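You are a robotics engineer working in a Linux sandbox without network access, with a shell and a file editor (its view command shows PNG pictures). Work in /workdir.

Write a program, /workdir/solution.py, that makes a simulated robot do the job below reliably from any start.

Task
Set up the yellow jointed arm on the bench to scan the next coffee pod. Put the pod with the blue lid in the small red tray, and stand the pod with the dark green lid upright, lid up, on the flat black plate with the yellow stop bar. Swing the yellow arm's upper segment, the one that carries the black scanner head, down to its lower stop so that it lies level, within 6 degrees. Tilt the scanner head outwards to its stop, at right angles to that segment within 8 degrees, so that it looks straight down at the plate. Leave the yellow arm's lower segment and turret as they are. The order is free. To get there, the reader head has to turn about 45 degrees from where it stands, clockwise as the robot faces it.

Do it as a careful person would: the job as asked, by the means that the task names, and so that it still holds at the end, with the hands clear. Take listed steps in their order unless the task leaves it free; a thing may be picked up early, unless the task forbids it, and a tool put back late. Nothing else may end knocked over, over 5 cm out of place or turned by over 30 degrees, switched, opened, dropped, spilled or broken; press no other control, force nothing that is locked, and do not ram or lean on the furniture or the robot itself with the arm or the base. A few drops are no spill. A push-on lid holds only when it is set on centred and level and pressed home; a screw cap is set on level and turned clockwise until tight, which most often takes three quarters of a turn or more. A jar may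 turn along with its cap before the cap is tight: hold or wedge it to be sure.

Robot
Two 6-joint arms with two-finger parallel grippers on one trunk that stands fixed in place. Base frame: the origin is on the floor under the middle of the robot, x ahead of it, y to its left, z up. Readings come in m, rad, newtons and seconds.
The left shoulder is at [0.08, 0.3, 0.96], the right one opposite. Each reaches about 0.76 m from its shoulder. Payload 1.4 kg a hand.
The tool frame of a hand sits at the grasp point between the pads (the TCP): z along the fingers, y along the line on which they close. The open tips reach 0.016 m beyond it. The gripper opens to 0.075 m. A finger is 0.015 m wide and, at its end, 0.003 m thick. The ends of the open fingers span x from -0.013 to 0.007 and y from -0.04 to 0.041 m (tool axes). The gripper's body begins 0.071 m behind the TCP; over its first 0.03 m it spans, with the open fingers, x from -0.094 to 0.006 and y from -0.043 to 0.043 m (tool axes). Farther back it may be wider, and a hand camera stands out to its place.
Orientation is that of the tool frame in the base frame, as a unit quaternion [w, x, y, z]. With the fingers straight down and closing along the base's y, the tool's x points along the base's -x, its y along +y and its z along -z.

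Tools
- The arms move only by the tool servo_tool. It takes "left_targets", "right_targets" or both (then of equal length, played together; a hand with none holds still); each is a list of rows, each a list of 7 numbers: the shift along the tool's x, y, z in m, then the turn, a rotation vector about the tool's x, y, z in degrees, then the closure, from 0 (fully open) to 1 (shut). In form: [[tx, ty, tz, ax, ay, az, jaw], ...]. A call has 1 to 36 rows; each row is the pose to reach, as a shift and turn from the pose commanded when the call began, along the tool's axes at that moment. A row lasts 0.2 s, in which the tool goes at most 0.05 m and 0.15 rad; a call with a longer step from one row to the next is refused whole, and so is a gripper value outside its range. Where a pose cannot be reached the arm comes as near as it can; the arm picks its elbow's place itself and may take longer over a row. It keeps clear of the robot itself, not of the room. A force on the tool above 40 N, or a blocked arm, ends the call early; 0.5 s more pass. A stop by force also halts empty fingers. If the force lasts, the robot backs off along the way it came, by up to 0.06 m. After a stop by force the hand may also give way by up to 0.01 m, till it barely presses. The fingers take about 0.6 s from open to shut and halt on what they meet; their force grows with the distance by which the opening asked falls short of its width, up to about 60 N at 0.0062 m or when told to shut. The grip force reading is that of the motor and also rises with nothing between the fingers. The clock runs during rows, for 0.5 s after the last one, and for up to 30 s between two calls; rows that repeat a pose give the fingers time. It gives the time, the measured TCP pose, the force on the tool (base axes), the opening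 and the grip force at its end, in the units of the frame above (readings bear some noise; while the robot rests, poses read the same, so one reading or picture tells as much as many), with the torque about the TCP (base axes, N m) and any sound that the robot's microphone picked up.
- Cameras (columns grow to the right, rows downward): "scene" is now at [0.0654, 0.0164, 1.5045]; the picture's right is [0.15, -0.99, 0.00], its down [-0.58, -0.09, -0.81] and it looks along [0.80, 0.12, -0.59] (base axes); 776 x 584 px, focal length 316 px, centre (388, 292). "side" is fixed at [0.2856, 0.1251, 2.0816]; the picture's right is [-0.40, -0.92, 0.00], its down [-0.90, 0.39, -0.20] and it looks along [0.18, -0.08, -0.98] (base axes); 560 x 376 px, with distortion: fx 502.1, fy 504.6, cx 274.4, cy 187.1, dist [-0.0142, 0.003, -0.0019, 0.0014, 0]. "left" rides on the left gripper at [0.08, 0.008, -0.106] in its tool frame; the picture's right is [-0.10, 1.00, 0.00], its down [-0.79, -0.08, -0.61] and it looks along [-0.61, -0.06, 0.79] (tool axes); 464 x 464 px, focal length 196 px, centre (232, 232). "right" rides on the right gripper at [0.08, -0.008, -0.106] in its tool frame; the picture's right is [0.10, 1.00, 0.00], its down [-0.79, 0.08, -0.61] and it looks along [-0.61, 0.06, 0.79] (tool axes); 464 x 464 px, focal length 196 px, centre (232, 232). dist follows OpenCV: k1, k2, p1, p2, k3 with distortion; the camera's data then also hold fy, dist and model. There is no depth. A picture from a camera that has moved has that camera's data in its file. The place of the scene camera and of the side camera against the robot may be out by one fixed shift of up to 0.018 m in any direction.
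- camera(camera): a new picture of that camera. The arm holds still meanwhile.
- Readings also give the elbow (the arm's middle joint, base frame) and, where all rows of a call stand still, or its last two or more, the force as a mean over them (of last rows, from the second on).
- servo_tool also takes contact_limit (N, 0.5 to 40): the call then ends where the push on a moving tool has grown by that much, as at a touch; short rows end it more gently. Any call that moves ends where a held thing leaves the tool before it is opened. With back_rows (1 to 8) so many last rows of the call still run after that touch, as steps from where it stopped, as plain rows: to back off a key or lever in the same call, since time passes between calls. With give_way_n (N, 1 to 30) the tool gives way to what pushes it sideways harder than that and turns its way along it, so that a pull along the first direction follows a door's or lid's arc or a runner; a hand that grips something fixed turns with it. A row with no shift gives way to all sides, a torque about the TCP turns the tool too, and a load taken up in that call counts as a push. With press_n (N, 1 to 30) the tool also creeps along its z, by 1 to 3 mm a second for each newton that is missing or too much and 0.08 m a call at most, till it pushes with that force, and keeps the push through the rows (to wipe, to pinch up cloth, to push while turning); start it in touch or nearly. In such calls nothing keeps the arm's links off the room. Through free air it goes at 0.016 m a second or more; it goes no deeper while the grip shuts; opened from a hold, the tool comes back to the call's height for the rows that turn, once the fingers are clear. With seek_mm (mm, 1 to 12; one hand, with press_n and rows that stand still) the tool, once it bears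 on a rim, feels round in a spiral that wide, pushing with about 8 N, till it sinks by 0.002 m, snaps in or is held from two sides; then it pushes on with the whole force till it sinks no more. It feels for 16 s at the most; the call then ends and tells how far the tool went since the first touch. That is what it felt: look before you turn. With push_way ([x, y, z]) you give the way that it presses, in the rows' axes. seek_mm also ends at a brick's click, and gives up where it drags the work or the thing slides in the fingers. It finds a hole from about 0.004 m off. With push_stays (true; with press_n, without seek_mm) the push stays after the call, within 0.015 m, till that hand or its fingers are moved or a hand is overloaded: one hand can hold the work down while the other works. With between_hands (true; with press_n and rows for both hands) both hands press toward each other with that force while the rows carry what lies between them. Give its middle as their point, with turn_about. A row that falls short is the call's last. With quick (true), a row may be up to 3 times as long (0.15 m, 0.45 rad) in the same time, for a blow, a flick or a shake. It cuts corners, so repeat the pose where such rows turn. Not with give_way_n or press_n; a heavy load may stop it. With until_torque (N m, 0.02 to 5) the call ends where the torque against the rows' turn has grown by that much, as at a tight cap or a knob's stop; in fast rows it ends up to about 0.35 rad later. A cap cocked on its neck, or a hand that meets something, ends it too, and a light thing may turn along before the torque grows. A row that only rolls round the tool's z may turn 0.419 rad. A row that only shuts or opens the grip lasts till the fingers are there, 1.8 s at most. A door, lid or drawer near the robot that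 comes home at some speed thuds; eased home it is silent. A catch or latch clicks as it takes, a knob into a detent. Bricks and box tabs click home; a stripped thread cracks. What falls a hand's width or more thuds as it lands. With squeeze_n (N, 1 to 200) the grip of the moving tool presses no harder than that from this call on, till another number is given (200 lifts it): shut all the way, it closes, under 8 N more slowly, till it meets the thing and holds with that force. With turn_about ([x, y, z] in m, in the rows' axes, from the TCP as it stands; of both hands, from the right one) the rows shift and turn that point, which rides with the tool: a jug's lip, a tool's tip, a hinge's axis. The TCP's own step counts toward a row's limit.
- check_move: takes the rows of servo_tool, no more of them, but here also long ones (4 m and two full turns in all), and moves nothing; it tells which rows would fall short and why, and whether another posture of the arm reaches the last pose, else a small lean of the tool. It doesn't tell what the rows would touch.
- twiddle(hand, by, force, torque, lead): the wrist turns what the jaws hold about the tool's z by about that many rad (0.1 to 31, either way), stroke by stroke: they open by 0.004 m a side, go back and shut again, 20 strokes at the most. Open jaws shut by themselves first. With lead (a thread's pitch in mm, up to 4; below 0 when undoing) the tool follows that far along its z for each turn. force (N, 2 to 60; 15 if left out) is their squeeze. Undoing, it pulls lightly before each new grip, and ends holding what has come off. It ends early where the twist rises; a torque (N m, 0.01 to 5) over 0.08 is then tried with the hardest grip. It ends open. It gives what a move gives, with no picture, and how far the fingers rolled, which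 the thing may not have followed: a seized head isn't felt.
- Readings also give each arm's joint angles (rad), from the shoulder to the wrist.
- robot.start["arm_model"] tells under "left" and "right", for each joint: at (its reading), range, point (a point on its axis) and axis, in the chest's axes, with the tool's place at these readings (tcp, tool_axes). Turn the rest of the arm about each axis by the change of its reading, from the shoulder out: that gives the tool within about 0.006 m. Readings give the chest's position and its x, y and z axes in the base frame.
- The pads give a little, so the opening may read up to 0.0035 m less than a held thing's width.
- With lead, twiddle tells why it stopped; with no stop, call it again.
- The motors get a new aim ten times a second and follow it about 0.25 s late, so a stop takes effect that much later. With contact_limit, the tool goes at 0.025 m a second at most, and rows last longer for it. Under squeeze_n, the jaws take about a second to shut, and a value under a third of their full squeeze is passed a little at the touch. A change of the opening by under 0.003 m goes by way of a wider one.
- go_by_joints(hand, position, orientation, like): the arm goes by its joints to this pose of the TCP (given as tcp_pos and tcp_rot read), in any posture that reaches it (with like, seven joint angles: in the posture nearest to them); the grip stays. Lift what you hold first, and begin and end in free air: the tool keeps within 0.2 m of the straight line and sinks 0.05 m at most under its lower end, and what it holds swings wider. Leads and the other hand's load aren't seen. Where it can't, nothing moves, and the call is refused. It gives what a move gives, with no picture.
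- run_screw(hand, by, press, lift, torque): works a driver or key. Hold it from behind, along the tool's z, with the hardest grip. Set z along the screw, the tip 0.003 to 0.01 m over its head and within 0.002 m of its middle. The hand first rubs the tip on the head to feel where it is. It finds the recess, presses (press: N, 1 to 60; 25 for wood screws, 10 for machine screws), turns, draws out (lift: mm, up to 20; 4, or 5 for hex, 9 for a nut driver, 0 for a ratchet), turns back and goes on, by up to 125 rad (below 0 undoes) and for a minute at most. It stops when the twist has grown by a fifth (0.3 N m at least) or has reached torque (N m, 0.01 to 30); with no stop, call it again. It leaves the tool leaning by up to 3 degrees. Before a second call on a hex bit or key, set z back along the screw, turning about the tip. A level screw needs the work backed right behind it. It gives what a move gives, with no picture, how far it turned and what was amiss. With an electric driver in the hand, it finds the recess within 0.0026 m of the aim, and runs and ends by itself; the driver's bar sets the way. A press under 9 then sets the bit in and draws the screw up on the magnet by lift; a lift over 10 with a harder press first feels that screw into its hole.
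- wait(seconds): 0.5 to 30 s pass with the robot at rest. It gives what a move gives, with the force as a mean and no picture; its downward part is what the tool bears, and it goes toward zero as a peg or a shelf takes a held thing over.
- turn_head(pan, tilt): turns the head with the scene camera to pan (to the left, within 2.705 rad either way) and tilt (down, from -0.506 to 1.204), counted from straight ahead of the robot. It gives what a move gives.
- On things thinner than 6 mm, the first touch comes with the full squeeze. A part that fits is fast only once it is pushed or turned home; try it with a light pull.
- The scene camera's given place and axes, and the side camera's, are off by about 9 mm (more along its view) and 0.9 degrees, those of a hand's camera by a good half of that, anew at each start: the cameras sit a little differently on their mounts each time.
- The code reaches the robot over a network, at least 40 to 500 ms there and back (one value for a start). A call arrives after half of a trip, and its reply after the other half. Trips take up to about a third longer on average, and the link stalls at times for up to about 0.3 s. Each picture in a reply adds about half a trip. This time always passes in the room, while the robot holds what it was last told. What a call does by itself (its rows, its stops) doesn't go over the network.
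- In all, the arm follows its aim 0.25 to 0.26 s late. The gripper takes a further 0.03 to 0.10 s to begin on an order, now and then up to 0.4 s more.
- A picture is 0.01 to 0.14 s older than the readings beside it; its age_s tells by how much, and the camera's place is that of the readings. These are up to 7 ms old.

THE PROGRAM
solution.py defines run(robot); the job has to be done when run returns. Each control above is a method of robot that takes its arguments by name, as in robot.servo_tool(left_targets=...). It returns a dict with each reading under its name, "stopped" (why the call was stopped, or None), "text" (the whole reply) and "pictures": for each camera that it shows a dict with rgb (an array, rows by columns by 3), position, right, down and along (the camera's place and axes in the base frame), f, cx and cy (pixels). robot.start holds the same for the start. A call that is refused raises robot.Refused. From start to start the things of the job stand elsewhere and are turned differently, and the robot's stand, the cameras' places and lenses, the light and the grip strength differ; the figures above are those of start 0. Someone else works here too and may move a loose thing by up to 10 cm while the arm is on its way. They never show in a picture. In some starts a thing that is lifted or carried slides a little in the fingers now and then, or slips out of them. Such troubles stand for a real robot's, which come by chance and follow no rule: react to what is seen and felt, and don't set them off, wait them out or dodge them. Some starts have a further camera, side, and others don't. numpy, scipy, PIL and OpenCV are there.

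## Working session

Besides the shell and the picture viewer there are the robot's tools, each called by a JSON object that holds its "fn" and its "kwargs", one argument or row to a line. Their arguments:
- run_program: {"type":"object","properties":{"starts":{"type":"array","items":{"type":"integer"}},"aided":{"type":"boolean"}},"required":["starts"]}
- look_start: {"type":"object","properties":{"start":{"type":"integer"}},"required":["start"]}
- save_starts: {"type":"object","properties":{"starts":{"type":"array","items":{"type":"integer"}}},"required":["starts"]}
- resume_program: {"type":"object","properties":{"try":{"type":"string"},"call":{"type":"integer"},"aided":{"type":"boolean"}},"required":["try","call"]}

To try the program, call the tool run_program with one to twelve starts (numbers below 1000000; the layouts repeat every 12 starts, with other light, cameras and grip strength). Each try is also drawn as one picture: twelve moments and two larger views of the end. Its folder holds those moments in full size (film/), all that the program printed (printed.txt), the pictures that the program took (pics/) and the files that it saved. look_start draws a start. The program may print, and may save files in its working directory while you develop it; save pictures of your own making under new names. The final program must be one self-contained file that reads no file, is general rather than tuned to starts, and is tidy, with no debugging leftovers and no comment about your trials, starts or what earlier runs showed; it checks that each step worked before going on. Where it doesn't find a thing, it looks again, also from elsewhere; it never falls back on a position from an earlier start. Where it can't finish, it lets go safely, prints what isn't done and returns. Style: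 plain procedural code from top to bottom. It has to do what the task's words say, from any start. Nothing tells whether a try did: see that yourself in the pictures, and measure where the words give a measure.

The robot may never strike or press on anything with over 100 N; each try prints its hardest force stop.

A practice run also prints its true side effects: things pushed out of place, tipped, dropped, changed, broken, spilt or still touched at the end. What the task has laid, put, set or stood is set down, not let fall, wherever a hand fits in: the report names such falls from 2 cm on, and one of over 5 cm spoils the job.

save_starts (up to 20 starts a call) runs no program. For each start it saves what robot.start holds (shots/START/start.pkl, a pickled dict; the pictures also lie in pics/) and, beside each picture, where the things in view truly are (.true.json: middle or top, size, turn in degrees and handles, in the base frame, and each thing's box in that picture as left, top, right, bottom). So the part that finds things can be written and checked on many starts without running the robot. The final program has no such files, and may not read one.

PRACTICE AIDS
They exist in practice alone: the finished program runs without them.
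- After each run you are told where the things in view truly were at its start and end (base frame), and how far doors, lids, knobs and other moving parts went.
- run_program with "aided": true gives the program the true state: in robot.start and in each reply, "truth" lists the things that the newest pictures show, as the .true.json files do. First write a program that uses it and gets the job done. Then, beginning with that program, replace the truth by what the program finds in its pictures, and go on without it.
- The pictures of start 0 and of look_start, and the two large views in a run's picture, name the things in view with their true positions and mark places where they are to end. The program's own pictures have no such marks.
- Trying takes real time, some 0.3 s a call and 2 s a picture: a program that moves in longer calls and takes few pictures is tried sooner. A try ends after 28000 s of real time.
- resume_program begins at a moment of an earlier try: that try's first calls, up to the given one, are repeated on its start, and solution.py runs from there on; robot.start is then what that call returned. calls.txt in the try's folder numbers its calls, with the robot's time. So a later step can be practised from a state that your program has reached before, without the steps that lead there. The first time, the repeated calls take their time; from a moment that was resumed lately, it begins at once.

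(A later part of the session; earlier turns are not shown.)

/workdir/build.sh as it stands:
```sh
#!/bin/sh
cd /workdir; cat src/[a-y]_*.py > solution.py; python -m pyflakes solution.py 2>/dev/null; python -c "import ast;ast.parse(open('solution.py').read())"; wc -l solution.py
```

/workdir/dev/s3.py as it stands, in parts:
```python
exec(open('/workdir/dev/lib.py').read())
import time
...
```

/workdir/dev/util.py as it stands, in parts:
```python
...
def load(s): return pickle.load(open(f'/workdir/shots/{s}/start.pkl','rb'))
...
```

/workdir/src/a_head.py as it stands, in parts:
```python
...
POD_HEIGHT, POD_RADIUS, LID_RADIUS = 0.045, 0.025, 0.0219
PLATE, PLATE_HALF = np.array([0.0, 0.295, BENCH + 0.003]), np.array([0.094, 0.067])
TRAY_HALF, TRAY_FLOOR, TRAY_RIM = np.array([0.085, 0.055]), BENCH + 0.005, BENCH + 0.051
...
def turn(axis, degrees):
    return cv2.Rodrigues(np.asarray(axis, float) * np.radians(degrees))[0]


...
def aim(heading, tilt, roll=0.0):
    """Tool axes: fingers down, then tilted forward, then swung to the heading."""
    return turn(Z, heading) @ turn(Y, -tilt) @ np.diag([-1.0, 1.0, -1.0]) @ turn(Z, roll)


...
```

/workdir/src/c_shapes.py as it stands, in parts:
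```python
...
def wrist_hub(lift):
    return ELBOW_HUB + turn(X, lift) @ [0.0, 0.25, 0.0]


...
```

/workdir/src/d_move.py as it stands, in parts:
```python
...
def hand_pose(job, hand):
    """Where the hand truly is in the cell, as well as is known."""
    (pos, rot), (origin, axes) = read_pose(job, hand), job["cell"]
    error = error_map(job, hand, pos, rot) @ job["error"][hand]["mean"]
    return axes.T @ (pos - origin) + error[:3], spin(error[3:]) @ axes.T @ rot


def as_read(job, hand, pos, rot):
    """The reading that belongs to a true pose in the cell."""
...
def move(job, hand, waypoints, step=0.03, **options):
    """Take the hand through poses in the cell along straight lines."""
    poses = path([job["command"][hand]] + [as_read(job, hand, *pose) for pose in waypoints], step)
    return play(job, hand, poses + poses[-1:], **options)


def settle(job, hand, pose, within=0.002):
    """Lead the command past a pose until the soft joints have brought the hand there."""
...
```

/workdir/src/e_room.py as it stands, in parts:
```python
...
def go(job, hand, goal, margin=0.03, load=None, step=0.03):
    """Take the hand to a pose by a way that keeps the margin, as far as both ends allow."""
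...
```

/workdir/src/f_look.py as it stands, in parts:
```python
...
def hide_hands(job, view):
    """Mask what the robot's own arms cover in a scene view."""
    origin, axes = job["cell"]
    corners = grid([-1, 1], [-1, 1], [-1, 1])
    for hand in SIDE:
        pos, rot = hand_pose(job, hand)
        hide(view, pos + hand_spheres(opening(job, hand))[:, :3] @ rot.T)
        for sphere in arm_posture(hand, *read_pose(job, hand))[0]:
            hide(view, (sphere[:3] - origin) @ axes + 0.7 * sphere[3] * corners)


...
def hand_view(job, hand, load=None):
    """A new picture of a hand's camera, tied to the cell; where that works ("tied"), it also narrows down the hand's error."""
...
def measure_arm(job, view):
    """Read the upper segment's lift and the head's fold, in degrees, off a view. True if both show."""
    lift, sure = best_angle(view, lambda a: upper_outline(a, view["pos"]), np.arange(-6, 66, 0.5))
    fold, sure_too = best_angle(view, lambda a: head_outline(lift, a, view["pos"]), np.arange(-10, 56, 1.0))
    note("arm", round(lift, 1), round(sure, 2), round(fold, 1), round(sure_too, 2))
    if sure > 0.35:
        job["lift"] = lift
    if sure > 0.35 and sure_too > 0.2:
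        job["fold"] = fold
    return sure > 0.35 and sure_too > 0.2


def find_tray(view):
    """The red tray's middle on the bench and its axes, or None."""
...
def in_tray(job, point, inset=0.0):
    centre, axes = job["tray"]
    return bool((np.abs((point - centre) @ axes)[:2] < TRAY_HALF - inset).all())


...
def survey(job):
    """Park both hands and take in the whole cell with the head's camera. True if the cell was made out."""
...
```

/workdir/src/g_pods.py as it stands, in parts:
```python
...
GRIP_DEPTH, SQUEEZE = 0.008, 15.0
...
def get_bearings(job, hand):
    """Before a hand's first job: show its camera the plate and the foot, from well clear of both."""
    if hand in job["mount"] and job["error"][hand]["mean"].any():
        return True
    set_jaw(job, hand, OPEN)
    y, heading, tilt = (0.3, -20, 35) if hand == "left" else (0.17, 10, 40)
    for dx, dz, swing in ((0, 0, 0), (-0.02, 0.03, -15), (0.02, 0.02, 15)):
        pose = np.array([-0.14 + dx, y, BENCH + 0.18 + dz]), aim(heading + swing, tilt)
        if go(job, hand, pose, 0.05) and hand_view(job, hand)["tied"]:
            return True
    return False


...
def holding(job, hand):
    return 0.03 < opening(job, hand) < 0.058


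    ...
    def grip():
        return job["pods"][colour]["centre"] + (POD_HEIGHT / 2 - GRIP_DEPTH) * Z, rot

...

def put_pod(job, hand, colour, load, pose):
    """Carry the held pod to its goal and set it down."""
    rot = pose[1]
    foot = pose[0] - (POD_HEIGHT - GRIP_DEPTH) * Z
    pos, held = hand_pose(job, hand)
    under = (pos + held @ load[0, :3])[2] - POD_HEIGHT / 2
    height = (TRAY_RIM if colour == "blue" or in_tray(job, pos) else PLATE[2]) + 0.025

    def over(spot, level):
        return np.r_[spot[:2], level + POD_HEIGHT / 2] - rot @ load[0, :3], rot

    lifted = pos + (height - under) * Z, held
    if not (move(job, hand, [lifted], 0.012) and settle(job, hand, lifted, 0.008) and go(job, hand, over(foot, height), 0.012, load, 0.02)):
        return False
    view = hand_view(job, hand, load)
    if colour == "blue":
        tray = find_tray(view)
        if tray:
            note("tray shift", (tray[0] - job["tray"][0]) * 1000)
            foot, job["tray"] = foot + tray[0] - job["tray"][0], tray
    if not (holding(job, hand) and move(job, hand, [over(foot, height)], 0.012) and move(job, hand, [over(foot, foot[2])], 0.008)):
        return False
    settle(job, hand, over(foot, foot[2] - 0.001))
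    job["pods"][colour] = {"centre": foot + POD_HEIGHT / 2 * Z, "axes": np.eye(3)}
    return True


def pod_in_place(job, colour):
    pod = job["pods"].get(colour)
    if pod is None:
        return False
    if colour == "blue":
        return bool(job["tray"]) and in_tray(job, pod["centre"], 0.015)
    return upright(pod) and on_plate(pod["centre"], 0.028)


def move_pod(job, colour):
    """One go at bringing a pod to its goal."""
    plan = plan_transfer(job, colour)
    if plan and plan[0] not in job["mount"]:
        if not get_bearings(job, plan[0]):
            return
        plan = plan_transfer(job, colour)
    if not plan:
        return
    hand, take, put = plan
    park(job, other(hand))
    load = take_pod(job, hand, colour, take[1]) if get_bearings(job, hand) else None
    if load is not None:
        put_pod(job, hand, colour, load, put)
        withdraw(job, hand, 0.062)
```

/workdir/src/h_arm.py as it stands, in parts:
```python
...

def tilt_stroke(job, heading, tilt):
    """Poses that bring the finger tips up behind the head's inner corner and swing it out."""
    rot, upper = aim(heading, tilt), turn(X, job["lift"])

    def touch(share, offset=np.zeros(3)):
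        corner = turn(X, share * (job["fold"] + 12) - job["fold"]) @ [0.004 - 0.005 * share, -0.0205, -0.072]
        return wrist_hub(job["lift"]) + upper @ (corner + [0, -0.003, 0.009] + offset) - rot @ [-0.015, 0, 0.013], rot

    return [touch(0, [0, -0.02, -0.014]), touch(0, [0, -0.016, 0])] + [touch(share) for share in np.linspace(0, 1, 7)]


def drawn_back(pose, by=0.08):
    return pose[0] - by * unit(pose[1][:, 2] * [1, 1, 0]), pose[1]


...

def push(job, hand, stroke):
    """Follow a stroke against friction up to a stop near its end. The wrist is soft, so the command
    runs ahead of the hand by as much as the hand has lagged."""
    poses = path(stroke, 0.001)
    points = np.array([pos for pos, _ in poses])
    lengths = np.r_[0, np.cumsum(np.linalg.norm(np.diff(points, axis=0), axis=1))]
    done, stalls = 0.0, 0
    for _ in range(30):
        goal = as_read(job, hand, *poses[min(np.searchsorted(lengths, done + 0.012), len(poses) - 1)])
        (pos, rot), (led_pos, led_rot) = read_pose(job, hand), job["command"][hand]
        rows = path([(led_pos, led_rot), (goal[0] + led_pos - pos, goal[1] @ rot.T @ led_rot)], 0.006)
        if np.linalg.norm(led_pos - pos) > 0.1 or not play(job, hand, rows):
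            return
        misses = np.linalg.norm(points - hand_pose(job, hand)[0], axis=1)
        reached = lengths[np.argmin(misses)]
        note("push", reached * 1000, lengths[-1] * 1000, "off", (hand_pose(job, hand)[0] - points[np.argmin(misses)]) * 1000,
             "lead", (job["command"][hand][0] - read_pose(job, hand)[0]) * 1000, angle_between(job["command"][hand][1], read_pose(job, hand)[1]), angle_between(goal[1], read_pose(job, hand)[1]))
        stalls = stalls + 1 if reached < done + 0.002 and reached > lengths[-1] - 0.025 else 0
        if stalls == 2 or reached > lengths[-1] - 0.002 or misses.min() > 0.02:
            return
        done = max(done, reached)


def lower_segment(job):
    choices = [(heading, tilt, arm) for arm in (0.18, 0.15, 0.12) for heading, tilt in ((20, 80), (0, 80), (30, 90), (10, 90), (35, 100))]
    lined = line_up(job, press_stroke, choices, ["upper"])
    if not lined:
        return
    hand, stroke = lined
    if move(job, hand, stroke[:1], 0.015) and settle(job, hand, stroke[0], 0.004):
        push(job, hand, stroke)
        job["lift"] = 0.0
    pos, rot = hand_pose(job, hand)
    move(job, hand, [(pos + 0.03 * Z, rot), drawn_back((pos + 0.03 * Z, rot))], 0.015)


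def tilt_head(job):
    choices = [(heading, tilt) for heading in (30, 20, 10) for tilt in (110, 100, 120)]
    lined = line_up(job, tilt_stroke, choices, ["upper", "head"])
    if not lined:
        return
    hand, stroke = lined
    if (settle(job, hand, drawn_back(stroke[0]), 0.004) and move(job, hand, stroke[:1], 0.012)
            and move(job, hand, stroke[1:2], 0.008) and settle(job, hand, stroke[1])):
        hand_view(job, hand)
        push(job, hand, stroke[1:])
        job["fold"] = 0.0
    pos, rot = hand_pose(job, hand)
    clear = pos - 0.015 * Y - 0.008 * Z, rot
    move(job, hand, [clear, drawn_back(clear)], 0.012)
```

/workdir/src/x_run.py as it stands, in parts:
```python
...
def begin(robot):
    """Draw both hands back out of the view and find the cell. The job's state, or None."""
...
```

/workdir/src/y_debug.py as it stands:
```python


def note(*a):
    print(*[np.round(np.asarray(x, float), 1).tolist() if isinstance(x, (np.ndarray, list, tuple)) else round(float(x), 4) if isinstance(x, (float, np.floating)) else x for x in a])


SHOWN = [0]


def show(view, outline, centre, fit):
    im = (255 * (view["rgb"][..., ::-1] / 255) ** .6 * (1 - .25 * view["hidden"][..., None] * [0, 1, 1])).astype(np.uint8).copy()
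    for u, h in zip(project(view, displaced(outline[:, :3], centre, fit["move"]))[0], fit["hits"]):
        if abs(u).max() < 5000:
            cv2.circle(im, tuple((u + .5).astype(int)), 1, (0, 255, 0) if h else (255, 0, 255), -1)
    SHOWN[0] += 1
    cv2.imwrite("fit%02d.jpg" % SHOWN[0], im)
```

View /workdir/v/a.png

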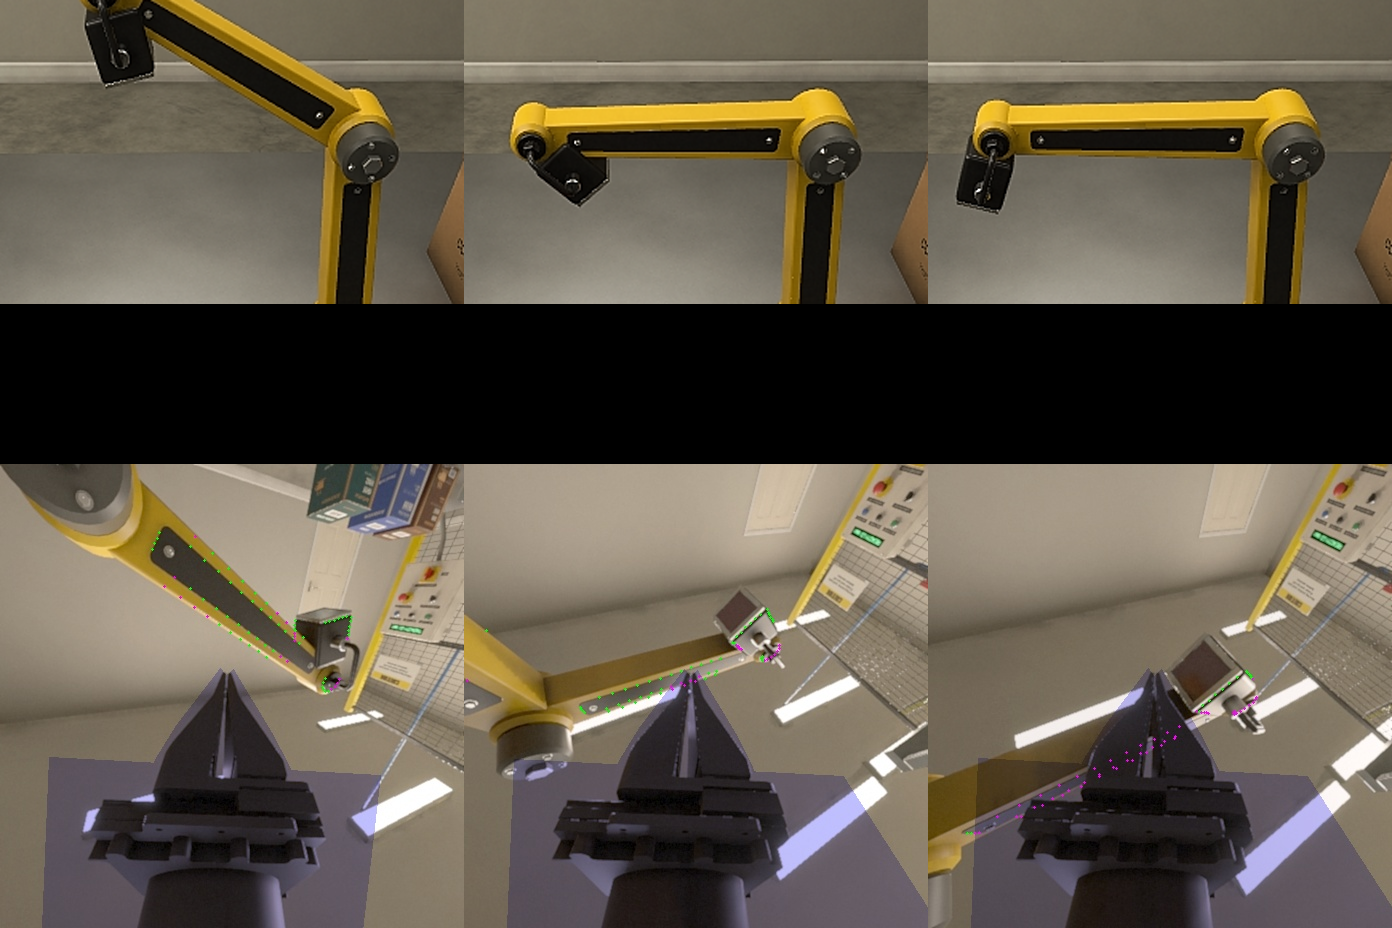

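```bash
cd /workdir; python - <<'E'
s=open('src/h_arm.py').read()
a=s.index('def tilt_stroke');b=s.index('def drawn_back')
s=s[:a]+'''def tilt_stroke(job, heading, tilt):
    """Poses that bring the finger tips up beside the head's lower corner and swing it to right angles, from either side."""
    way, upper = np.sign(job["fold"]), turn(X, job["lift"])
    rot = aim(way * heading, tilt)

    def touch(share, offset=np.zeros(3)):
        corner = turn(X, (share - 1) * job["fold"]) @ [0.005 - 0.007 * np.sqrt(share), -way * 0.0205, -0.072]
        return wrist_hub(job["lift"]) + upper @ (corner + [0, -way * 0.008, 0.009] + offset) - rot @ [-0.015, 0, 0.013], rot

    lead_in = [touch(0, [0.004, -way * 0.018, -0.014]), touch(0, [0.004, -way * 0.014, 0])]
    return lead_in + [touch(share) for share in np.linspace(0, 1, 7)]


'''+s[b:]
s=s.replace('''up to a stop near its end.''','''to its end, or to a stop near its end.''')
s=s.replace('''        goal = as_read(job, hand, *poses[min(np.searchsorted(lengths, done + 0.012), len(poses) - 1)])
''','''        ahead = done + min(0.012, 0.7 * (lengths[-1] - done) + 0.001)
        goal = as_read(job, hand, *poses[min(np.searchsorted(lengths, ahead), len(poses) - 1)])
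''')
s=s.replace('''def push(job, hand, stroke):''','''def push(job, hand, stroke, stop_within=0.0):''')
s=s.replace('lengths[-1] - 0.025 else 0','lengths[-1] - stop_within else 0').replace('for _ in range(30):\n        ahead','for _ in range(36):\n        ahead')
s=s.replace('        push(job, hand, stroke)\n','        push(job, hand, stroke, 0.025)\n')
s=s.replace('for heading in (30, 20, 10) for tilt in (110, 100, 120)','for heading in (20, 30, 12) for tilt in (110, 100, 120)')
s=s.replace('''        hand_view(job, hand)
        push(job, hand, stroke[1:])
''','''        push(job, hand, stroke[1:])
''')
s=s.replace('''    hand, stroke = lined
    if (settle''','''    (hand, stroke), way = lined, np.sign(job["fold"])
    if (settle''').replace('clear = pos - 0.015 * Y','clear = pos - way * 0.015 * Y')
open('src/h_arm.py','w').write(s)
s=open('src/f_look.py').read()
s=s.replace('np.arange(-10, 56, 1.0)','np.arange(-40, 56, 1.0)')
open('src/f_look.py','w').write(s)

s=open('src/g_pods.py').read()
a=s.index('def put_pod');b=s.index('def pod_in_place')
s=s[:a]+'''def put_pod(job, hand, colour, load, foot, rot):
    """Carry the held pod over a spot and stand it there."""
    pos, held = hand_pose(job, hand)
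    centre, into_tray = pos + held @ load[0, :3], in_tray(job, foot)
    height = (TRAY_RIM if into_tray or in_tray(job, centre) else PLATE[2]) + 0.025

    def over(spot, level):
        return np.r_[spot[:2], level + POD_HEIGHT / 2] - rot @ load[0, :3], rot

    lifted = pos + max(height + POD_HEIGHT / 2 - centre[2], 0) * Z, held
    if not (move(job, hand, [lifted], 0.012) and settle(job, hand, lifted, 0.008) and go(job, hand, over(foot, height), 0.012, load, 0.02)):
        return False
    view = hand_view(job, hand, load)
    if into_tray:
        tray = find_tray(view)
        note("tray shift", tray and (tray[0] - job["tray"][0]) * 1000)
        if tray is None or np.linalg.norm(tray[0] - job["tray"][0]) > 0.015:
            return False
        foot = foot + tray[0] - job["tray"][0]
    if not (holding(job, hand) and move(job, hand, [over(foot, height)], 0.012) and move(job, hand, [over(foot, foot[2])], 0.008)):
        return False
    settle(job, hand, over(foot, foot[2] - 0.001))
    job["pods"][colour] = {"centre": foot + POD_HEIGHT / 2 * Z, "axes": np.eye(3)}
    return True


'''+s[b:]
s=s.replace('''        put_pod(job, hand, colour, load, put)
''','''        for pos, rot in (put, (job["taken from"], take[1])):
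            if not holding(job, hand) or put_pod(job, hand, colour, load, pos - (POD_HEIGHT - GRIP_DEPTH) * Z, rot):
                break
''')
s=s.replace('''    pos, rot = hand_pose(job, hand)
    return np.r_[rot.T''','''    job["taken from"] = grip()[0]
    pos, rot = hand_pose(job, hand)
    return np.r_[rot.T''')
open('src/g_pods.py','w').write(s)
s=open('src/x_run.py').read()
s=s[:s.index('def run')]+'''def open_steps(job):
    """What the last survey shows to be left, in the order in which it is done."""
    checks = {"put the blue pod in the tray": pod_in_place(job, "blue"),
              "stand the green pod on the plate": pod_in_place(job, "green"),
              "lower the upper segment": job["arm seen"] and abs(job["lift"]) < 3,
              "tilt the scanner head": job["arm seen"] and abs(job["fold"]) < 4}
    return [step for step, done in checks.items() if not done]


def run(robot):
    job = begin(robot)
    if job is None:
        print("Not done: the yellow arm and its plate weren't found, so nothing was moved.")
        return
    goes = {}
    while survey(job):
        steps = [step for step in open_steps(job) if goes.get(step, 0) < 4]
        if not steps:
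            break
        step = steps[0]
        note("==", step)
        goes[step] = goes.get(step, 0) + 1
        if "pod" in step:
            colour = "blue" if "blue" in step else "green"
            if colour in job["pods"] and job["tray"]:
                move_pod(job, colour)
        elif job["arm seen"] and "segment" in step:
            lower_segment(job)
        elif job["arm seen"]:
            tilt_head(job)
    left = open_steps(job)
    print("Not done: " + "; ".join(left) + "." if left else "Done.")
'''
open('src/x_run.py','w').write(s)
s=open('src/y_debug.py').read()
s=s.replace('''def note(*a):
    print(*[''','''def note(*a):
    print(*[''').replace(''' else x for x in a])''',''' else x for x in a], file=open("notes.txt", "a") if LOGGING else None)''').replace('def note','LOGGING = True\n\n\ndef note')
open('src/y_debug.py','w').write(s)
open('dev/lib.py','a').write('LOGGING=False\n')
E
./build.sh
```

```text
1038 solution.py
```

{"fn": "run_program", "kwargs": {
  "starts": [0,2,7,10]
}}

```text
start 0: the program ran to its end; ended at 347 s after 184 calls; force stops 0; side effects: reject tipped; reject was dropped, not set down; rejected decaf pod was let fall 7 cm into its place; picture: runs/006_start0/film.png
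truly, at the start (base frame, m): rejected decaf pod middle [0.518, 0.14, 0.825], turned 120.0 degrees; reject tray top [0.613, 0.3, 0.805], turned -68.0 degrees; coffee pod middle [0.456, -0.037, 0.822], turned 96.0 degrees; reading nest top [0.512, 0.165, 0.803], turned 90.0 degrees; yellow arm upper segment middle [0.506, -0.02, 1.224], turned to 30.0 degrees (shut 0.0, open 60.0); reader head middle [0.509, 0.124, 1.282], turned to 45.0 degrees (shut 0.0, open 45.0); leak tester lid middle [0.495, 0.45, 0.896], turned to -0.0 degrees (shut 0.0, open 105.0); leak tester catch middle [0.571, 0.45, 0.879], turned to 0.0 degrees (shut 0.0, open 90.0); reject tray middle [0.613, 0.3, 0.827], turned -68.0 degrees; yellow arm turret middle [0.503, -0.13, 0.912], turned to -0.0 degrees (shut 0.0, open -70.0); rear case flap middle [0.443, -0.478, 1.026], turned to 104.0 degrees (shut 0.0, open 150.0); leak test button middle [0.613, 0.5, 0.866], slid to -0.0 (shut 0.0, open 0.004); yellow arm lower segment middle [0.51, -0.108, 1.053], turned to -0.0 degrees (shut 0.0, open -20.0); right case flap middle [0.63, -0.353, 1.032], turned to 98.0 degrees (shut 0.0, open 150.0); shipping case middle [0.63, -0.478, 0.886], turned 90.0 degrees; check scale middle [0.522, 0.655, 0.809], turned 90.0 degrees
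truly, at the end (base frame, m): rejected decaf pod middle [0.648, 0.348, 0.826], turned -69.0 degrees; reject tray top [0.613, 0.3, 0.805], turned -67.0 degrees; coffee pod middle [0.456, -0.037, 0.822], turned 96.0 degrees; reading nest top [0.512, 0.165, 0.803], turned 90.0 degrees; yellow arm upper segment middle [0.506, -0.008, 1.186], turned to 0.8 degrees (shut 0.0, open 60.0); reader head middle [0.509, 0.167, 1.157], turned to 1.2 degrees (shut 0.0, open 45.0); rear case flap middle [0.443, -0.478, 1.026], turned to 104.0 degrees (shut 0.0, open 150.0); leak tester lid middle [0.495, 0.45, 0.896], turned to -0.0 degrees (shut 0.0, open 105.0); yellow arm turret middle [0.503, -0.13, 0.912], turned to -0.0 degrees (shut 0.0, open -70.0); yellow arm lower segment middle [0.51, -0.107, 1.053], turned to 0.4 degrees (shut 0.0, open -20.0); leak tester catch middle [0.571, 0.45, 0.879], turned to 0.0 degrees (shut 0.0, open 90.0); right case flap middle [0.63, -0.353, 1.032], turned to 98.0 degrees (shut 0.0, open 150.0); reject tray middle [0.613, 0.3, 0.827], turned -67.0 degrees; read button middle [0.601, -0.17, 0.84], slid to -0.0 (shut 0.0, open 0.004); shipping case middle [0.63, -0.478, 0.886], turned 90.0 degrees; leak test button middle [0.613, 0.5, 0.866], slid to -0.0 (shut 0.0, open 0.004)
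truly, parts that move: yellow arm upper segment turns from 0 (shut) to 60 (open) degrees: 30 at the start, -0 to 30 on the way, 0.8 at the end; reader head turns from 0 (shut) to 45 (open) degrees: 45 at the start, 1.2 to 45 on the way, 1.2 at the end; leak tester lid turns from 0 (shut) to 105 (open) degrees: -0 at the start, -0 to -0 on the way, -0 at the end; leak tester catch turns from 0 (shut) to 90 (open) degrees: 0 at the start, 0 to 0 on the way, 0 at the end; yellow arm turret turns from 0 (shut) to -70 (open) degrees: -0 at the start, -0.4 to -0 on the way, -0 at the end; rear case flap turns from 0 (shut) to 150 (open) degrees: 104 at the start, 104 to 104 on the way, 104 at the end; leak test button slides from 0 (shut) to 4 (open) mm: -0 at the start, -0 to -0 on the way, -0 at the end; yellow arm lower segment turns from 0 (shut) to -20 (open) degrees: -0 at the start, -0 to 0.4 on the way, 0.4 at the end
Not done: put the blue pod in the tray; stand the green pod on the plate.

start 2: the program ran to its end; ended at 276 s after 153 calls; force stops 0; side effects: none; picture: runs/006_start2/film.png
truly, at the start (base frame, m): rejected decaf pod middle [0.585, 0.094, 0.825], turned 37.0 degrees; reject tray top [0.57, 0.2, 0.803], turned 90.0 degrees; coffee pod middle [0.635, -0.102, 0.822], turned 97.0 degrees; reading nest top [0.562, 0.065, 0.803], turned 90.0 degrees; yellow arm upper segment middle [0.556, -0.12, 1.224], turned to 30.0 degrees (shut 0.0, open 60.0); reader head middle [0.559, 0.024, 1.282], turned to 45.0 degrees (shut 0.0, open 45.0); leak tester lid middle [0.545, 0.35, 0.896], turned to -0.0 degrees (shut 0.0, open 105.0); yellow arm turret middle [0.553, -0.23, 0.912], turned to 0.0 degrees (shut 0.0, open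 -70.0); reject tray middle [0.57, 0.2, 0.825], turned 90.0 degrees; leak tester catch middle [0.621, 0.35, 0.879], turned to 0.0 degrees (shut 0.0, open 90.0); yellow arm lower segment middle [0.56, -0.208, 1.053], turned to -0.0 degrees (shut 0.0, open -20.0); read button middle [0.651, -0.27, 0.84], slid to -0.0 (shut 0.0, open 0.004); leak test button middle [0.663, 0.4, 0.866], slid to -0.0 (shut 0.0, open 0.004); check scale middle [0.572, 0.555, 0.809], turned 90.0 degrees; rear case flap middle [0.493, -0.578, 1.026], turned to 104.0 degrees (shut 0.0, open 150.0); right case flap middle [0.68, -0.453, 1.032], turned to 98.0 degrees (shut 0.0, open 150.0)
truly, at the end (base frame, m): rejected decaf pod middle [0.568, 0.207, 0.826], turned 165.0 degrees; reject tray top [0.57, 0.2, 0.803], turned 90.0 degrees; coffee pod middle [0.563, 0.066, 0.825], turned 117.0 degrees; reading nest top [0.562, 0.065, 0.803], turned 90.0 degrees; yellow arm upper segment middle [0.556, -0.108, 1.189], turned to 3.3 degrees (shut 0.0, open 60.0); reader head middle [0.559, 0.066, 1.168], turned to 5.2 degrees (shut 0.0, open 45.0); leak tester lid middle [0.545, 0.35, 0.896], turned to -0.0 degrees (shut 0.0, open 105.0); yellow arm turret middle [0.553, -0.23, 0.912], turned to 0.0 degrees (shut 0.0, open -70.0); rear case flap middle [0.493, -0.578, 1.026], turned to 104.0 degrees (shut 0.0, open 150.0); yellow arm lower segment middle [0.56, -0.207, 1.053], turned to 0.4 degrees (shut 0.0, open -20.0); reject tray middle [0.57, 0.2, 0.825], turned 90.0 degrees; leak tester catch middle [0.621, 0.35, 0.879], turned to 0.0 degrees (shut 0.0, open 90.0); check scale middle [0.572, 0.555, 0.809], turned 90.0 degrees; leak test button middle [0.663, 0.4, 0.866], slid to -0.0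 (shut 0.0, open 0.004); read button middle [0.651, -0.27, 0.84], slid to -0.0 (shut 0.0, open 0.004); right case flap middle [0.68, -0.453, 1.032], turned to 98.0 degrees (shut 0.0, open 150.0)
truly, parts that move: yellow arm upper segment turns from 0 (shut) to 60 (open) degrees: 30 at the start, -0 to 30 on the way, 3.3 at the end; reader head turns from 0 (shut) to 45 (open) degrees: 45 at the start, 5.2 to 45 on the way, 5.2 at the end; leak tester lid turns from 0 (shut) to 105 (open) degrees: -0 at the start, -0 to -0 on the way, -0 at the end; yellow arm turret turns from 0 (shut) to -70 (open) degrees: 0 at the start, -0.6 to 0 on the way, 0 at the end; leak tester catch turns from 0 (shut) to 90 (open) degrees: 0 at the start, 0 to 0 on the way, 0 at the end; yellow arm lower segment turns from 0 (shut) to -20 (open) degrees: -0 at the start, -0 to 0.4 on the way, 0.4 at the end; read button slides from 0 (shut) to 4 (open) mm: -0 at the start, -0 to -0 on the way, -0 at the end; leak test button slides from 0 (shut) to 4 (open) mm: -0 at the start, -0 to -0 on the way, -0 at the end
Done.

start 7: the program ran to its end; ended at 257 s after 134 calls; force stops 0; side effects: none; picture: runs/006_start7/film.png
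truly, at the start (base frame, m): rejected decaf pod middle [0.538, 0.025, 0.825], turned 4.0 degrees; reject tray top [0.608, 0.125, 0.805], turned -92.0 degrees; coffee pod middle [0.624, -0.09, 0.822], turned -83.0 degrees; reading nest top [0.612, 0.015, 0.803], turned 90.0 degrees; yellow arm upper segment middle [0.606, -0.17, 1.224], turned to 30.0 degrees (shut 0.0, open 60.0); reader head middle [0.609, -0.026, 1.282], turned to 45.0 degrees (shut 0.0, open 45.0); leak tester lid middle [0.595, 0.3, 0.896], turned to -0.0 degrees (shut 0.0, open 105.0); yellow arm turret middle [0.603, -0.28, 0.912], turned to -0.0 degrees (shut 0.0, open -70.0); leak tester catch middle [0.671, 0.3, 0.879], turned to 0.0 degrees (shut 0.0, open 90.0); yellow arm lower segment middle [0.61, -0.258, 1.053], turned to -0.0 degrees (shut 0.0, open -20.0); reject tray middle [0.608, 0.126, 0.827], turned -92.0 degrees; check scale middle [0.622, 0.505, 0.809], turned 90.0 degrees; leak test button middle [0.713, 0.35, 0.866], slid to -0.0 (shut 0.0, open 0.004); rear case flap middle [0.543, -0.628, 1.026], turned to 104.0 degrees (shut 0.0, open 150.0); right case flap middle [0.73, -0.503, 1.032], turned to 98.0 degrees (shut 0.0, open 150.0); check scale tare button middle [0.722, 0.563, 0.819], slid to -0.0 (shut 0.0, open 0.002)
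truly, at the end (base frame, m): rejected decaf pod middle [0.61, 0.125, 0.828], turned 23.0 degrees; reject tray top [0.608, 0.125, 0.805], turned -92.0 degrees; coffee pod middle [0.606, 0.012, 0.825], turned -52.0 degrees; reading nest top [0.612, 0.015, 0.803], turned 90.0 degrees; yellow arm upper segment middle [0.608, -0.158, 1.187], turned to 1.1 degrees (shut 0.0, open 60.0); reader head middle [0.612, 0.015, 1.159], turned to 3.1 degrees (shut 0.0, open 45.0); leak tester lid middle [0.595, 0.3, 0.896], turned to -0.0 degrees (shut 0.0, open 105.0); yellow arm turret middle [0.603, -0.28, 0.912], turned to -0.7 degrees (shut 0.0, open -70.0); yellow arm lower segment middle [0.61, -0.258, 1.053], turned to 0.3 degrees (shut 0.0, open -20.0); rear case flap middle [0.543, -0.628, 1.026], turned to 104.0 degrees (shut 0.0, open 150.0); leak tester catch middle [0.671, 0.3, 0.879], turned to 0.0 degrees (shut 0.0, open 90.0); reject tray middle [0.608, 0.126, 0.827], turned -92.0 degrees; check scale middle [0.622, 0.505, 0.809], turned 90.0 degrees
truly, parts that move: yellow arm upper segment turns from 0 (shut) to 60 (open) degrees: 30 at the start, 0 to 30 on the way, 1.1 at the end; reader head turns from 0 (shut) to 45 (open) degrees: 45 at the start, 3.1 to 45 on the way, 3.1 at the end; leak tester lid turns from 0 (shut) to 105 (open) degrees: -0 at the start, -0 to -0 on the way, -0 at the end; yellow arm turret turns from 0 (shut) to -70 (open) degrees: -0 at the start, -1.2 to -0 on the way, -0.7 at the end; leak tester catch turns from 0 (shut) to 90 (open) degrees: 0 at the start, 0 to 0 on the way, 0 at the end; yellow arm lower segment turns from 0 (shut) to -20 (open) degrees: -0 at the start, -0 to 0.3 on the way, 0.3 at the end; leak test button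 slides from 0 (shut) to 4 (open) mm: -0 at the start, -0 to -0 on the way, -0 at the end; rear case flap turns from 0 (shut) to 150 (open) degrees: 104 at the start, 104 to 104 on the way, 104 at the end
Done.

start 10: the program ran to its end; ended at 295 s after 175 calls; force stops 0; side effects: none; picture: runs/006_start10/film.png
truly, at the start (base frame, m): rejected decaf pod middle [0.584, 0.142, 0.825], turned 144.0 degrees; reject tray top [0.57, 0.25, 0.803], turned 90.0 degrees; coffee pod middle [0.595, -0.081, 0.822], turned -66.0 degrees; reading nest top [0.562, 0.115, 0.803], turned 90.0 degrees; yellow arm upper segment middle [0.556, -0.07, 1.224], turned to 30.0 degrees (shut 0.0, open 60.0); reader head middle [0.559, 0.074, 1.282], turned to 45.0 degrees (shut 0.0, open 45.0); leak tester lid middle [0.545, 0.4, 0.896], turned to -0.0 degrees (shut 0.0, open 105.0); reject tray middle [0.57, 0.25, 0.825], turned 90.0 degrees; yellow arm turret middle [0.553, -0.18, 0.912], turned to -0.0 degrees (shut 0.0, open -70.0); leak tester catch middle [0.621, 0.4, 0.879], turned to 0.0 degrees (shut 0.0, open 90.0); read button middle [0.651, -0.22, 0.84], slid to -0.0 (shut 0.0, open 0.004); yellow arm lower segment middle [0.56, -0.158, 1.053], turned to -0.0 degrees (shut 0.0, open -20.0); rear case flap middle [0.493, -0.528, 1.026], turned to 104.0 degrees (shut 0.0, open 150.0); leak test button middle [0.663, 0.45, 0.866], slid to -0.0 (shut 0.0, open 0.004); right case flap middle [0.68, -0.403, 1.032], turned to 98.0 degrees (shut 0.0, open 150.0); check scale middle [0.572, 0.605, 0.809], turned 90.0 degrees
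truly, at the end (base frame, m): rejected decaf pod middle [0.57, 0.255, 0.826], turned -76.0 degrees; reject tray top [0.57, 0.25, 0.803], turned 90.0 degrees; coffee pod middle [0.567, 0.114, 0.825], turned -17.0 degrees; reading nest top [0.562, 0.115, 0.803], turned 90.0 degrees; yellow arm upper segment middle [0.556, -0.058, 1.187], turned to 1.2 degrees (shut 0.0, open 60.0); reader head middle [0.559, 0.119, 1.159], turned to -3.4 degrees (shut 0.0, open 45.0); leak tester lid middle [0.545, 0.4, 0.896], turned to -0.0 degrees (shut 0.0, open 105.0); rear case flap middle [0.493, -0.528, 1.026], turned to 104.0 degrees (shut 0.0, open 150.0); yellow arm turret middle [0.553, -0.18, 0.912], turned to 0.0 degrees (shut 0.0, open -70.0); yellow arm lower segment middle [0.56, -0.158, 1.053], turned to 0.3 degrees (shut 0.0, open -20.0); reject tray middle [0.57, 0.25, 0.825], turned 90.0 degrees; leak tester catch middle [0.621, 0.4, 0.879], turned to 0.0 degrees (shut 0.0, open 90.0); read button middle [0.651, -0.22, 0.84], slid to -0.0 (shut 0.0, open 0.004); right case flap middle [0.68, -0.403, 1.032], turned to 98.0 degrees (shut 0.0, open 150.0); leak test button middle [0.663, 0.45, 0.866], slid to -0.0 (shut 0.0, open 0.004); check scale middle [0.572, 0.605, 0.809], turned 90.0 degrees
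truly, parts that move: yellow arm upper segment turns from 0 (shut) to 60 (open) degrees: 30 at the start, -0 to 30 on the way, 1.2 at the end; reader head turns from 0 (shut) to 45 (open) degrees: 45 at the start, -3.9 to 45 on the way, -3.4 at the end; leak tester lid turns from 0 (shut) to 105 (open) degrees: -0 at the start, -0 to -0 on the way, -0 at the end; yellow arm turret turns from 0 (shut) to -70 (open) degrees: -0 at the start, -0.1 to -0 on the way, 0 at the end; leak tester catch turns from 0 (shut) to 90 (open) degrees: 0 at the start, 0 to 0 on the way, 0 at the end; read button slides from 0 (shut) to 4 (open) mm: -0 at the start, -0 to -0 on the way, -0 at the end; yellow arm lower segment turns from 0 (shut) to -20 (open) degrees: -0 at the start, -0 to 0.4 on the way, 0.3 at the end; rear case flap turns from 0 (shut) to 150 (open) degrees: 104 at the start, 104 to 104 on the way, 104 at the end
Not done: tilt the scanner head.
```

```bash
cd /workdir; grep -vE "^(push|settle|scene|tray 4|go )" runs/006_start0/notes.txt | grep -vE "^play.*None$" | head -70 | cut -c1-170; for s in 2 7 10; do echo "--- $s"; grep -E "^(==|arm|plan|stroke|tray shift)|^play.*[^e]$" runs/006_start$s/notes.txt | cut -c1-150; done
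```

```text
cell 117 127
arm 30.1 0.83 43.4 0.6
lid [-53.1, 93.6, 845.0] 0.66 24 -0.02 0.02
lid [7.8, 270.4, 847.9] 0.58 24 0.18 0.04
== put the blue pod in the tray
plan blue left 20 -30 -20 0 17.0 9.9822
fingers 64 [0.8, 3.1, 15.0]
hand left 159 181 [14.1, 3.1, -14.8] [4.7, 3.5, -1.4] sd [0.8, 1.3, 1.2]
plan blue left 25 -30 -20 0 17.0 9.521
hand left 146 164 [-1.8, -3.1, 4.6] [0.1, 0.3, -0.1] sd [0.5, 0.5, 0.5]
lid [6.8, 270.9, 848.7] 0.87 24 0.34 0.09
hand left 138 158 [-0.3, -2.4, 0.3] [0.0, -0.1, -0.2] sd [0.3, 0.3, 0.4]
lid [6.5, 271.0, 848.8] 0.87 24 0.38 0.11
hand left 12 69 [-3.1, 8.0, -9.8] [3.1, -0.0, -0.1] sd [3.7, 1.7, 2.9]
tray 10 26
tray shift None
arm 30.0 0.83 43.2 0.6
lid [-53.0, 93.6, 845.0] 0.67 24 -0.02 0.02
arm 29.9 0.83 43.4 0.6
lid [-53.2, 93.5, 845.0] 0.58 24 -0.02 0.02
arm 30.0 0.82 43.3 0.56
lid [-53.6, 93.5, 845.0] 0.72 24 -0.03 0.03
== put the blue pod in the tray
arm 30.0 0.82 42.2 0.6
lid [-53.4, 93.5, 845.0] 0.68 24 -0.02 0.02
arm 29.9 0.83 43.3 0.61
lid [-53.0, 93.5, 845.0] 0.58 24 -0.03 0.02
arm 30.0 0.83 43.5 0.63
lid [-53.5, 93.5, 845.0] 0.72 24 -0.02 0.03
== put the blue pod in the tray
arm 30.0 0.83 43.1 0.58
lid [-53.4, 93.5, 845.0] 0.66 24 -0.02 0.02
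arm 29.9 0.83 43.5 0.59
lid [-53.1, 93.6, 844.9] 0.58 24 -0.02 0.01
arm 30.0 0.82 43.5 0.57
lid [-53.3, 93.5, 845.0] 0.71 24 -0.02 0.03
== put the blue pod in the tray
arm 30.0 0.83 43.9 0.61
lid [-53.2, 93.5, 845.0] 0.66 24 -0.02 0.02
arm 29.9 0.83 43.4 0.59
lid [-53.2, 93.6, 844.9] 0.58 24 -0.02 0.01
arm 30.0 0.82 43.2 0.59
lid [-53.4, 93.6, 845.0] 0.72 24 -0.02 0.03
== stand the green pod on the plate
plan green left 35 -60 -60 0 16.869 17.0
hand left 49 53 [-1.6, 1.8, -0.4] [-0.6, -0.8, 0.1] sd [2.2, 1.6, 1.5]
lid [-53.9, 94.1, 845.6] 0.9 24 -0.05 0.29
hand left 49 51 [2.2, 0.4, -0.1] [-0.1, -0.1, 0.3] sd [1.4, 1.2, 1.0]
lid [-53.9, 94.1, 845.5] 0.87 24 -0.1 0.19
arm 29.9 0.82 42.8 0.6
lid [-53.2, 93.5, 845.0] 0.66 24 -0.02 0.02
arm 29.9 0.83 43.0 0.6
lid [-53.1, 93.3, 845.0] 0.58 24 -0.02 0.01
arm 30.0 0.82 43.2 0.59
lid [-53.4, 93.6, 845.0] 0.71 24 -0.02 0.03
== stand the green pod on the plate
plan green left 35 -60 -60 0 17.0 17.0
hand left 50 54 [-1.9, -0.4, -0.2] [0.0, 0.1, -0.2] sd [1.7, 1.5, 1.4]
lid [-53.9, 94.1, 845.6] 0.89 24 -0.06 0.29
hand left 49 52 [-0.1, -1.1, -0.0] [0.1, -0.2, 0.0] sd [1.3, 1.1, 1.0]
lid [-53.9, 94.1, 845.5] 0.87 24 -0.08 0.24
arm 30.0 0.83 43.1 0.58
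lid [-53.3, 93.5, 845.0] 0.67 24 -0.02 0.02
arm 29.9 0.83 43.5 0.59
lid [-53.1, 93.5, 845.0] 0.58 24 -0.03 0.01
arm 30.0 0.82 43.3 0.58
lid [-53.5, 93.6, 845.0] 0.73 24 -0.02 0.03
== stand the green pod on the plate
plan green left 35 -60 -60 0 17.0 17.0
hand left 50 54 [-0.0, 0.8, -0.1] [0.2, -0.0, -0.1] sd [1.7, 1.4, 1.3]
--- 2
arm 30.0 0.83 44.0 0.73
== put the blue pod in the tray
plan blue left 35 -70 60 0 16.1682 13.8486
plan blue left 35 -70 60 0 16.1682 13.8486
tray shift [-0.0, 1.1, 0.0]
arm 29.9 0.83 43.9 0.74
== stand the green pod on the plate
plan green right 40 0 20 0 17.0 17.0
plan green right 35 0 20 0 17.0 17.0
arm 29.9 0.83 43.8 0.73
== stand the green pod on the plate
plan green right 35 0 20 0 17.0 17.0
arm 29.8 0.83 43.7 0.73
== lower the upper segment
stroke ('right', (20, 80, 0.12)) 0.0183
arm -0.6 0.79 44.2 0.58
== tilt the scanner head
stroke ('right', (20, 110)) 0.033
arm 2.7 0.8 40.5 0.6
== tilt the scanner head
stroke ('right', (20, 110)) 0.033
arm 2.6 0.81 6.3 0.81
== tilt the scanner head
stroke ('right', (20, 110)) 0.033
arm 2.6 0.81 3.6 0.82
--- 7
arm 30.2 0.84 44.2 0.79
== put the blue pod in the tray
plan blue left 30 -60 -40 0 9.1996 7.2617
plan blue left 30 -60 -40 0 9.1996 7.2617
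tray shift [0.1, -0.1, 0.0]
arm 30.1 0.84 44.3 0.79
== stand the green pod on the plate
plan green right 45 30 30 0 17.0 17.0
plan green right 40 30 30 0 17.0 17.0
arm 30.1 0.84 44.0 0.78
== stand the green pod on the plate
plan green right 40 -10 20 0 17.0 17.0
arm 30.1 0.84 44.1 0.78
== lower the upper segment
stroke ('right', (10, 90, 0.12)) 0.0162
arm 0.5 0.83 44.0 0.56
== tilt the scanner head
stroke ('right', (20, 110)) 0.033
arm 1.2 0.83 6.6 0.82
== tilt the scanner head
stroke ('left', (20, 110)) 0.033
arm 1.2 0.83 6.7 0.82
== tilt the scanner head
stroke ('left', (20, 110)) 0.033
arm 1.5 0.83 3.2 0.84
--- 10
arm 30.0 0.84 44.3 0.63
== put the blue pod in the tray
plan blue left 35 -70 70 0 16.9424 17.0
plan blue left 35 -70 70 0 16.9424 17.0
tray shift [-0.1, -1.8, 0.0]
arm 30.0 0.84 44.2 0.63
== stand the green pod on the plate
plan green left 50 -60 -30 0 8.5365 17.0
arm 30.0 0.84 44.4 0.65
== stand the green pod on the plate
plan green left 55 -70 -20 0 9.3959 17.0
arm 30.0 0.84 44.4 0.63
== lower the upper segment
stroke ('right', (10, 90, 0.12)) 0.0146
stroke ('right', (10, 90, 0.12)) 0.0161
arm -0.1 0.83 43.9 0.56
== tilt the scanner head
stroke ('right', (20, 110)) 0.033
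arm 1.1 0.83 8.3 0.82
== tilt the scanner head
stroke ('right', (20, 110)) 0.033
arm 1.0 0.83 -5.5 0.78
== tilt the scanner head
stroke ('left', (20, 110)) 0.033
arm 1.0 0.83 -4.6 0.82
== tilt the scanner head
stroke ('left', (20, 110)) 0.033
arm 1.0 0.83 -4.6 0.82
```

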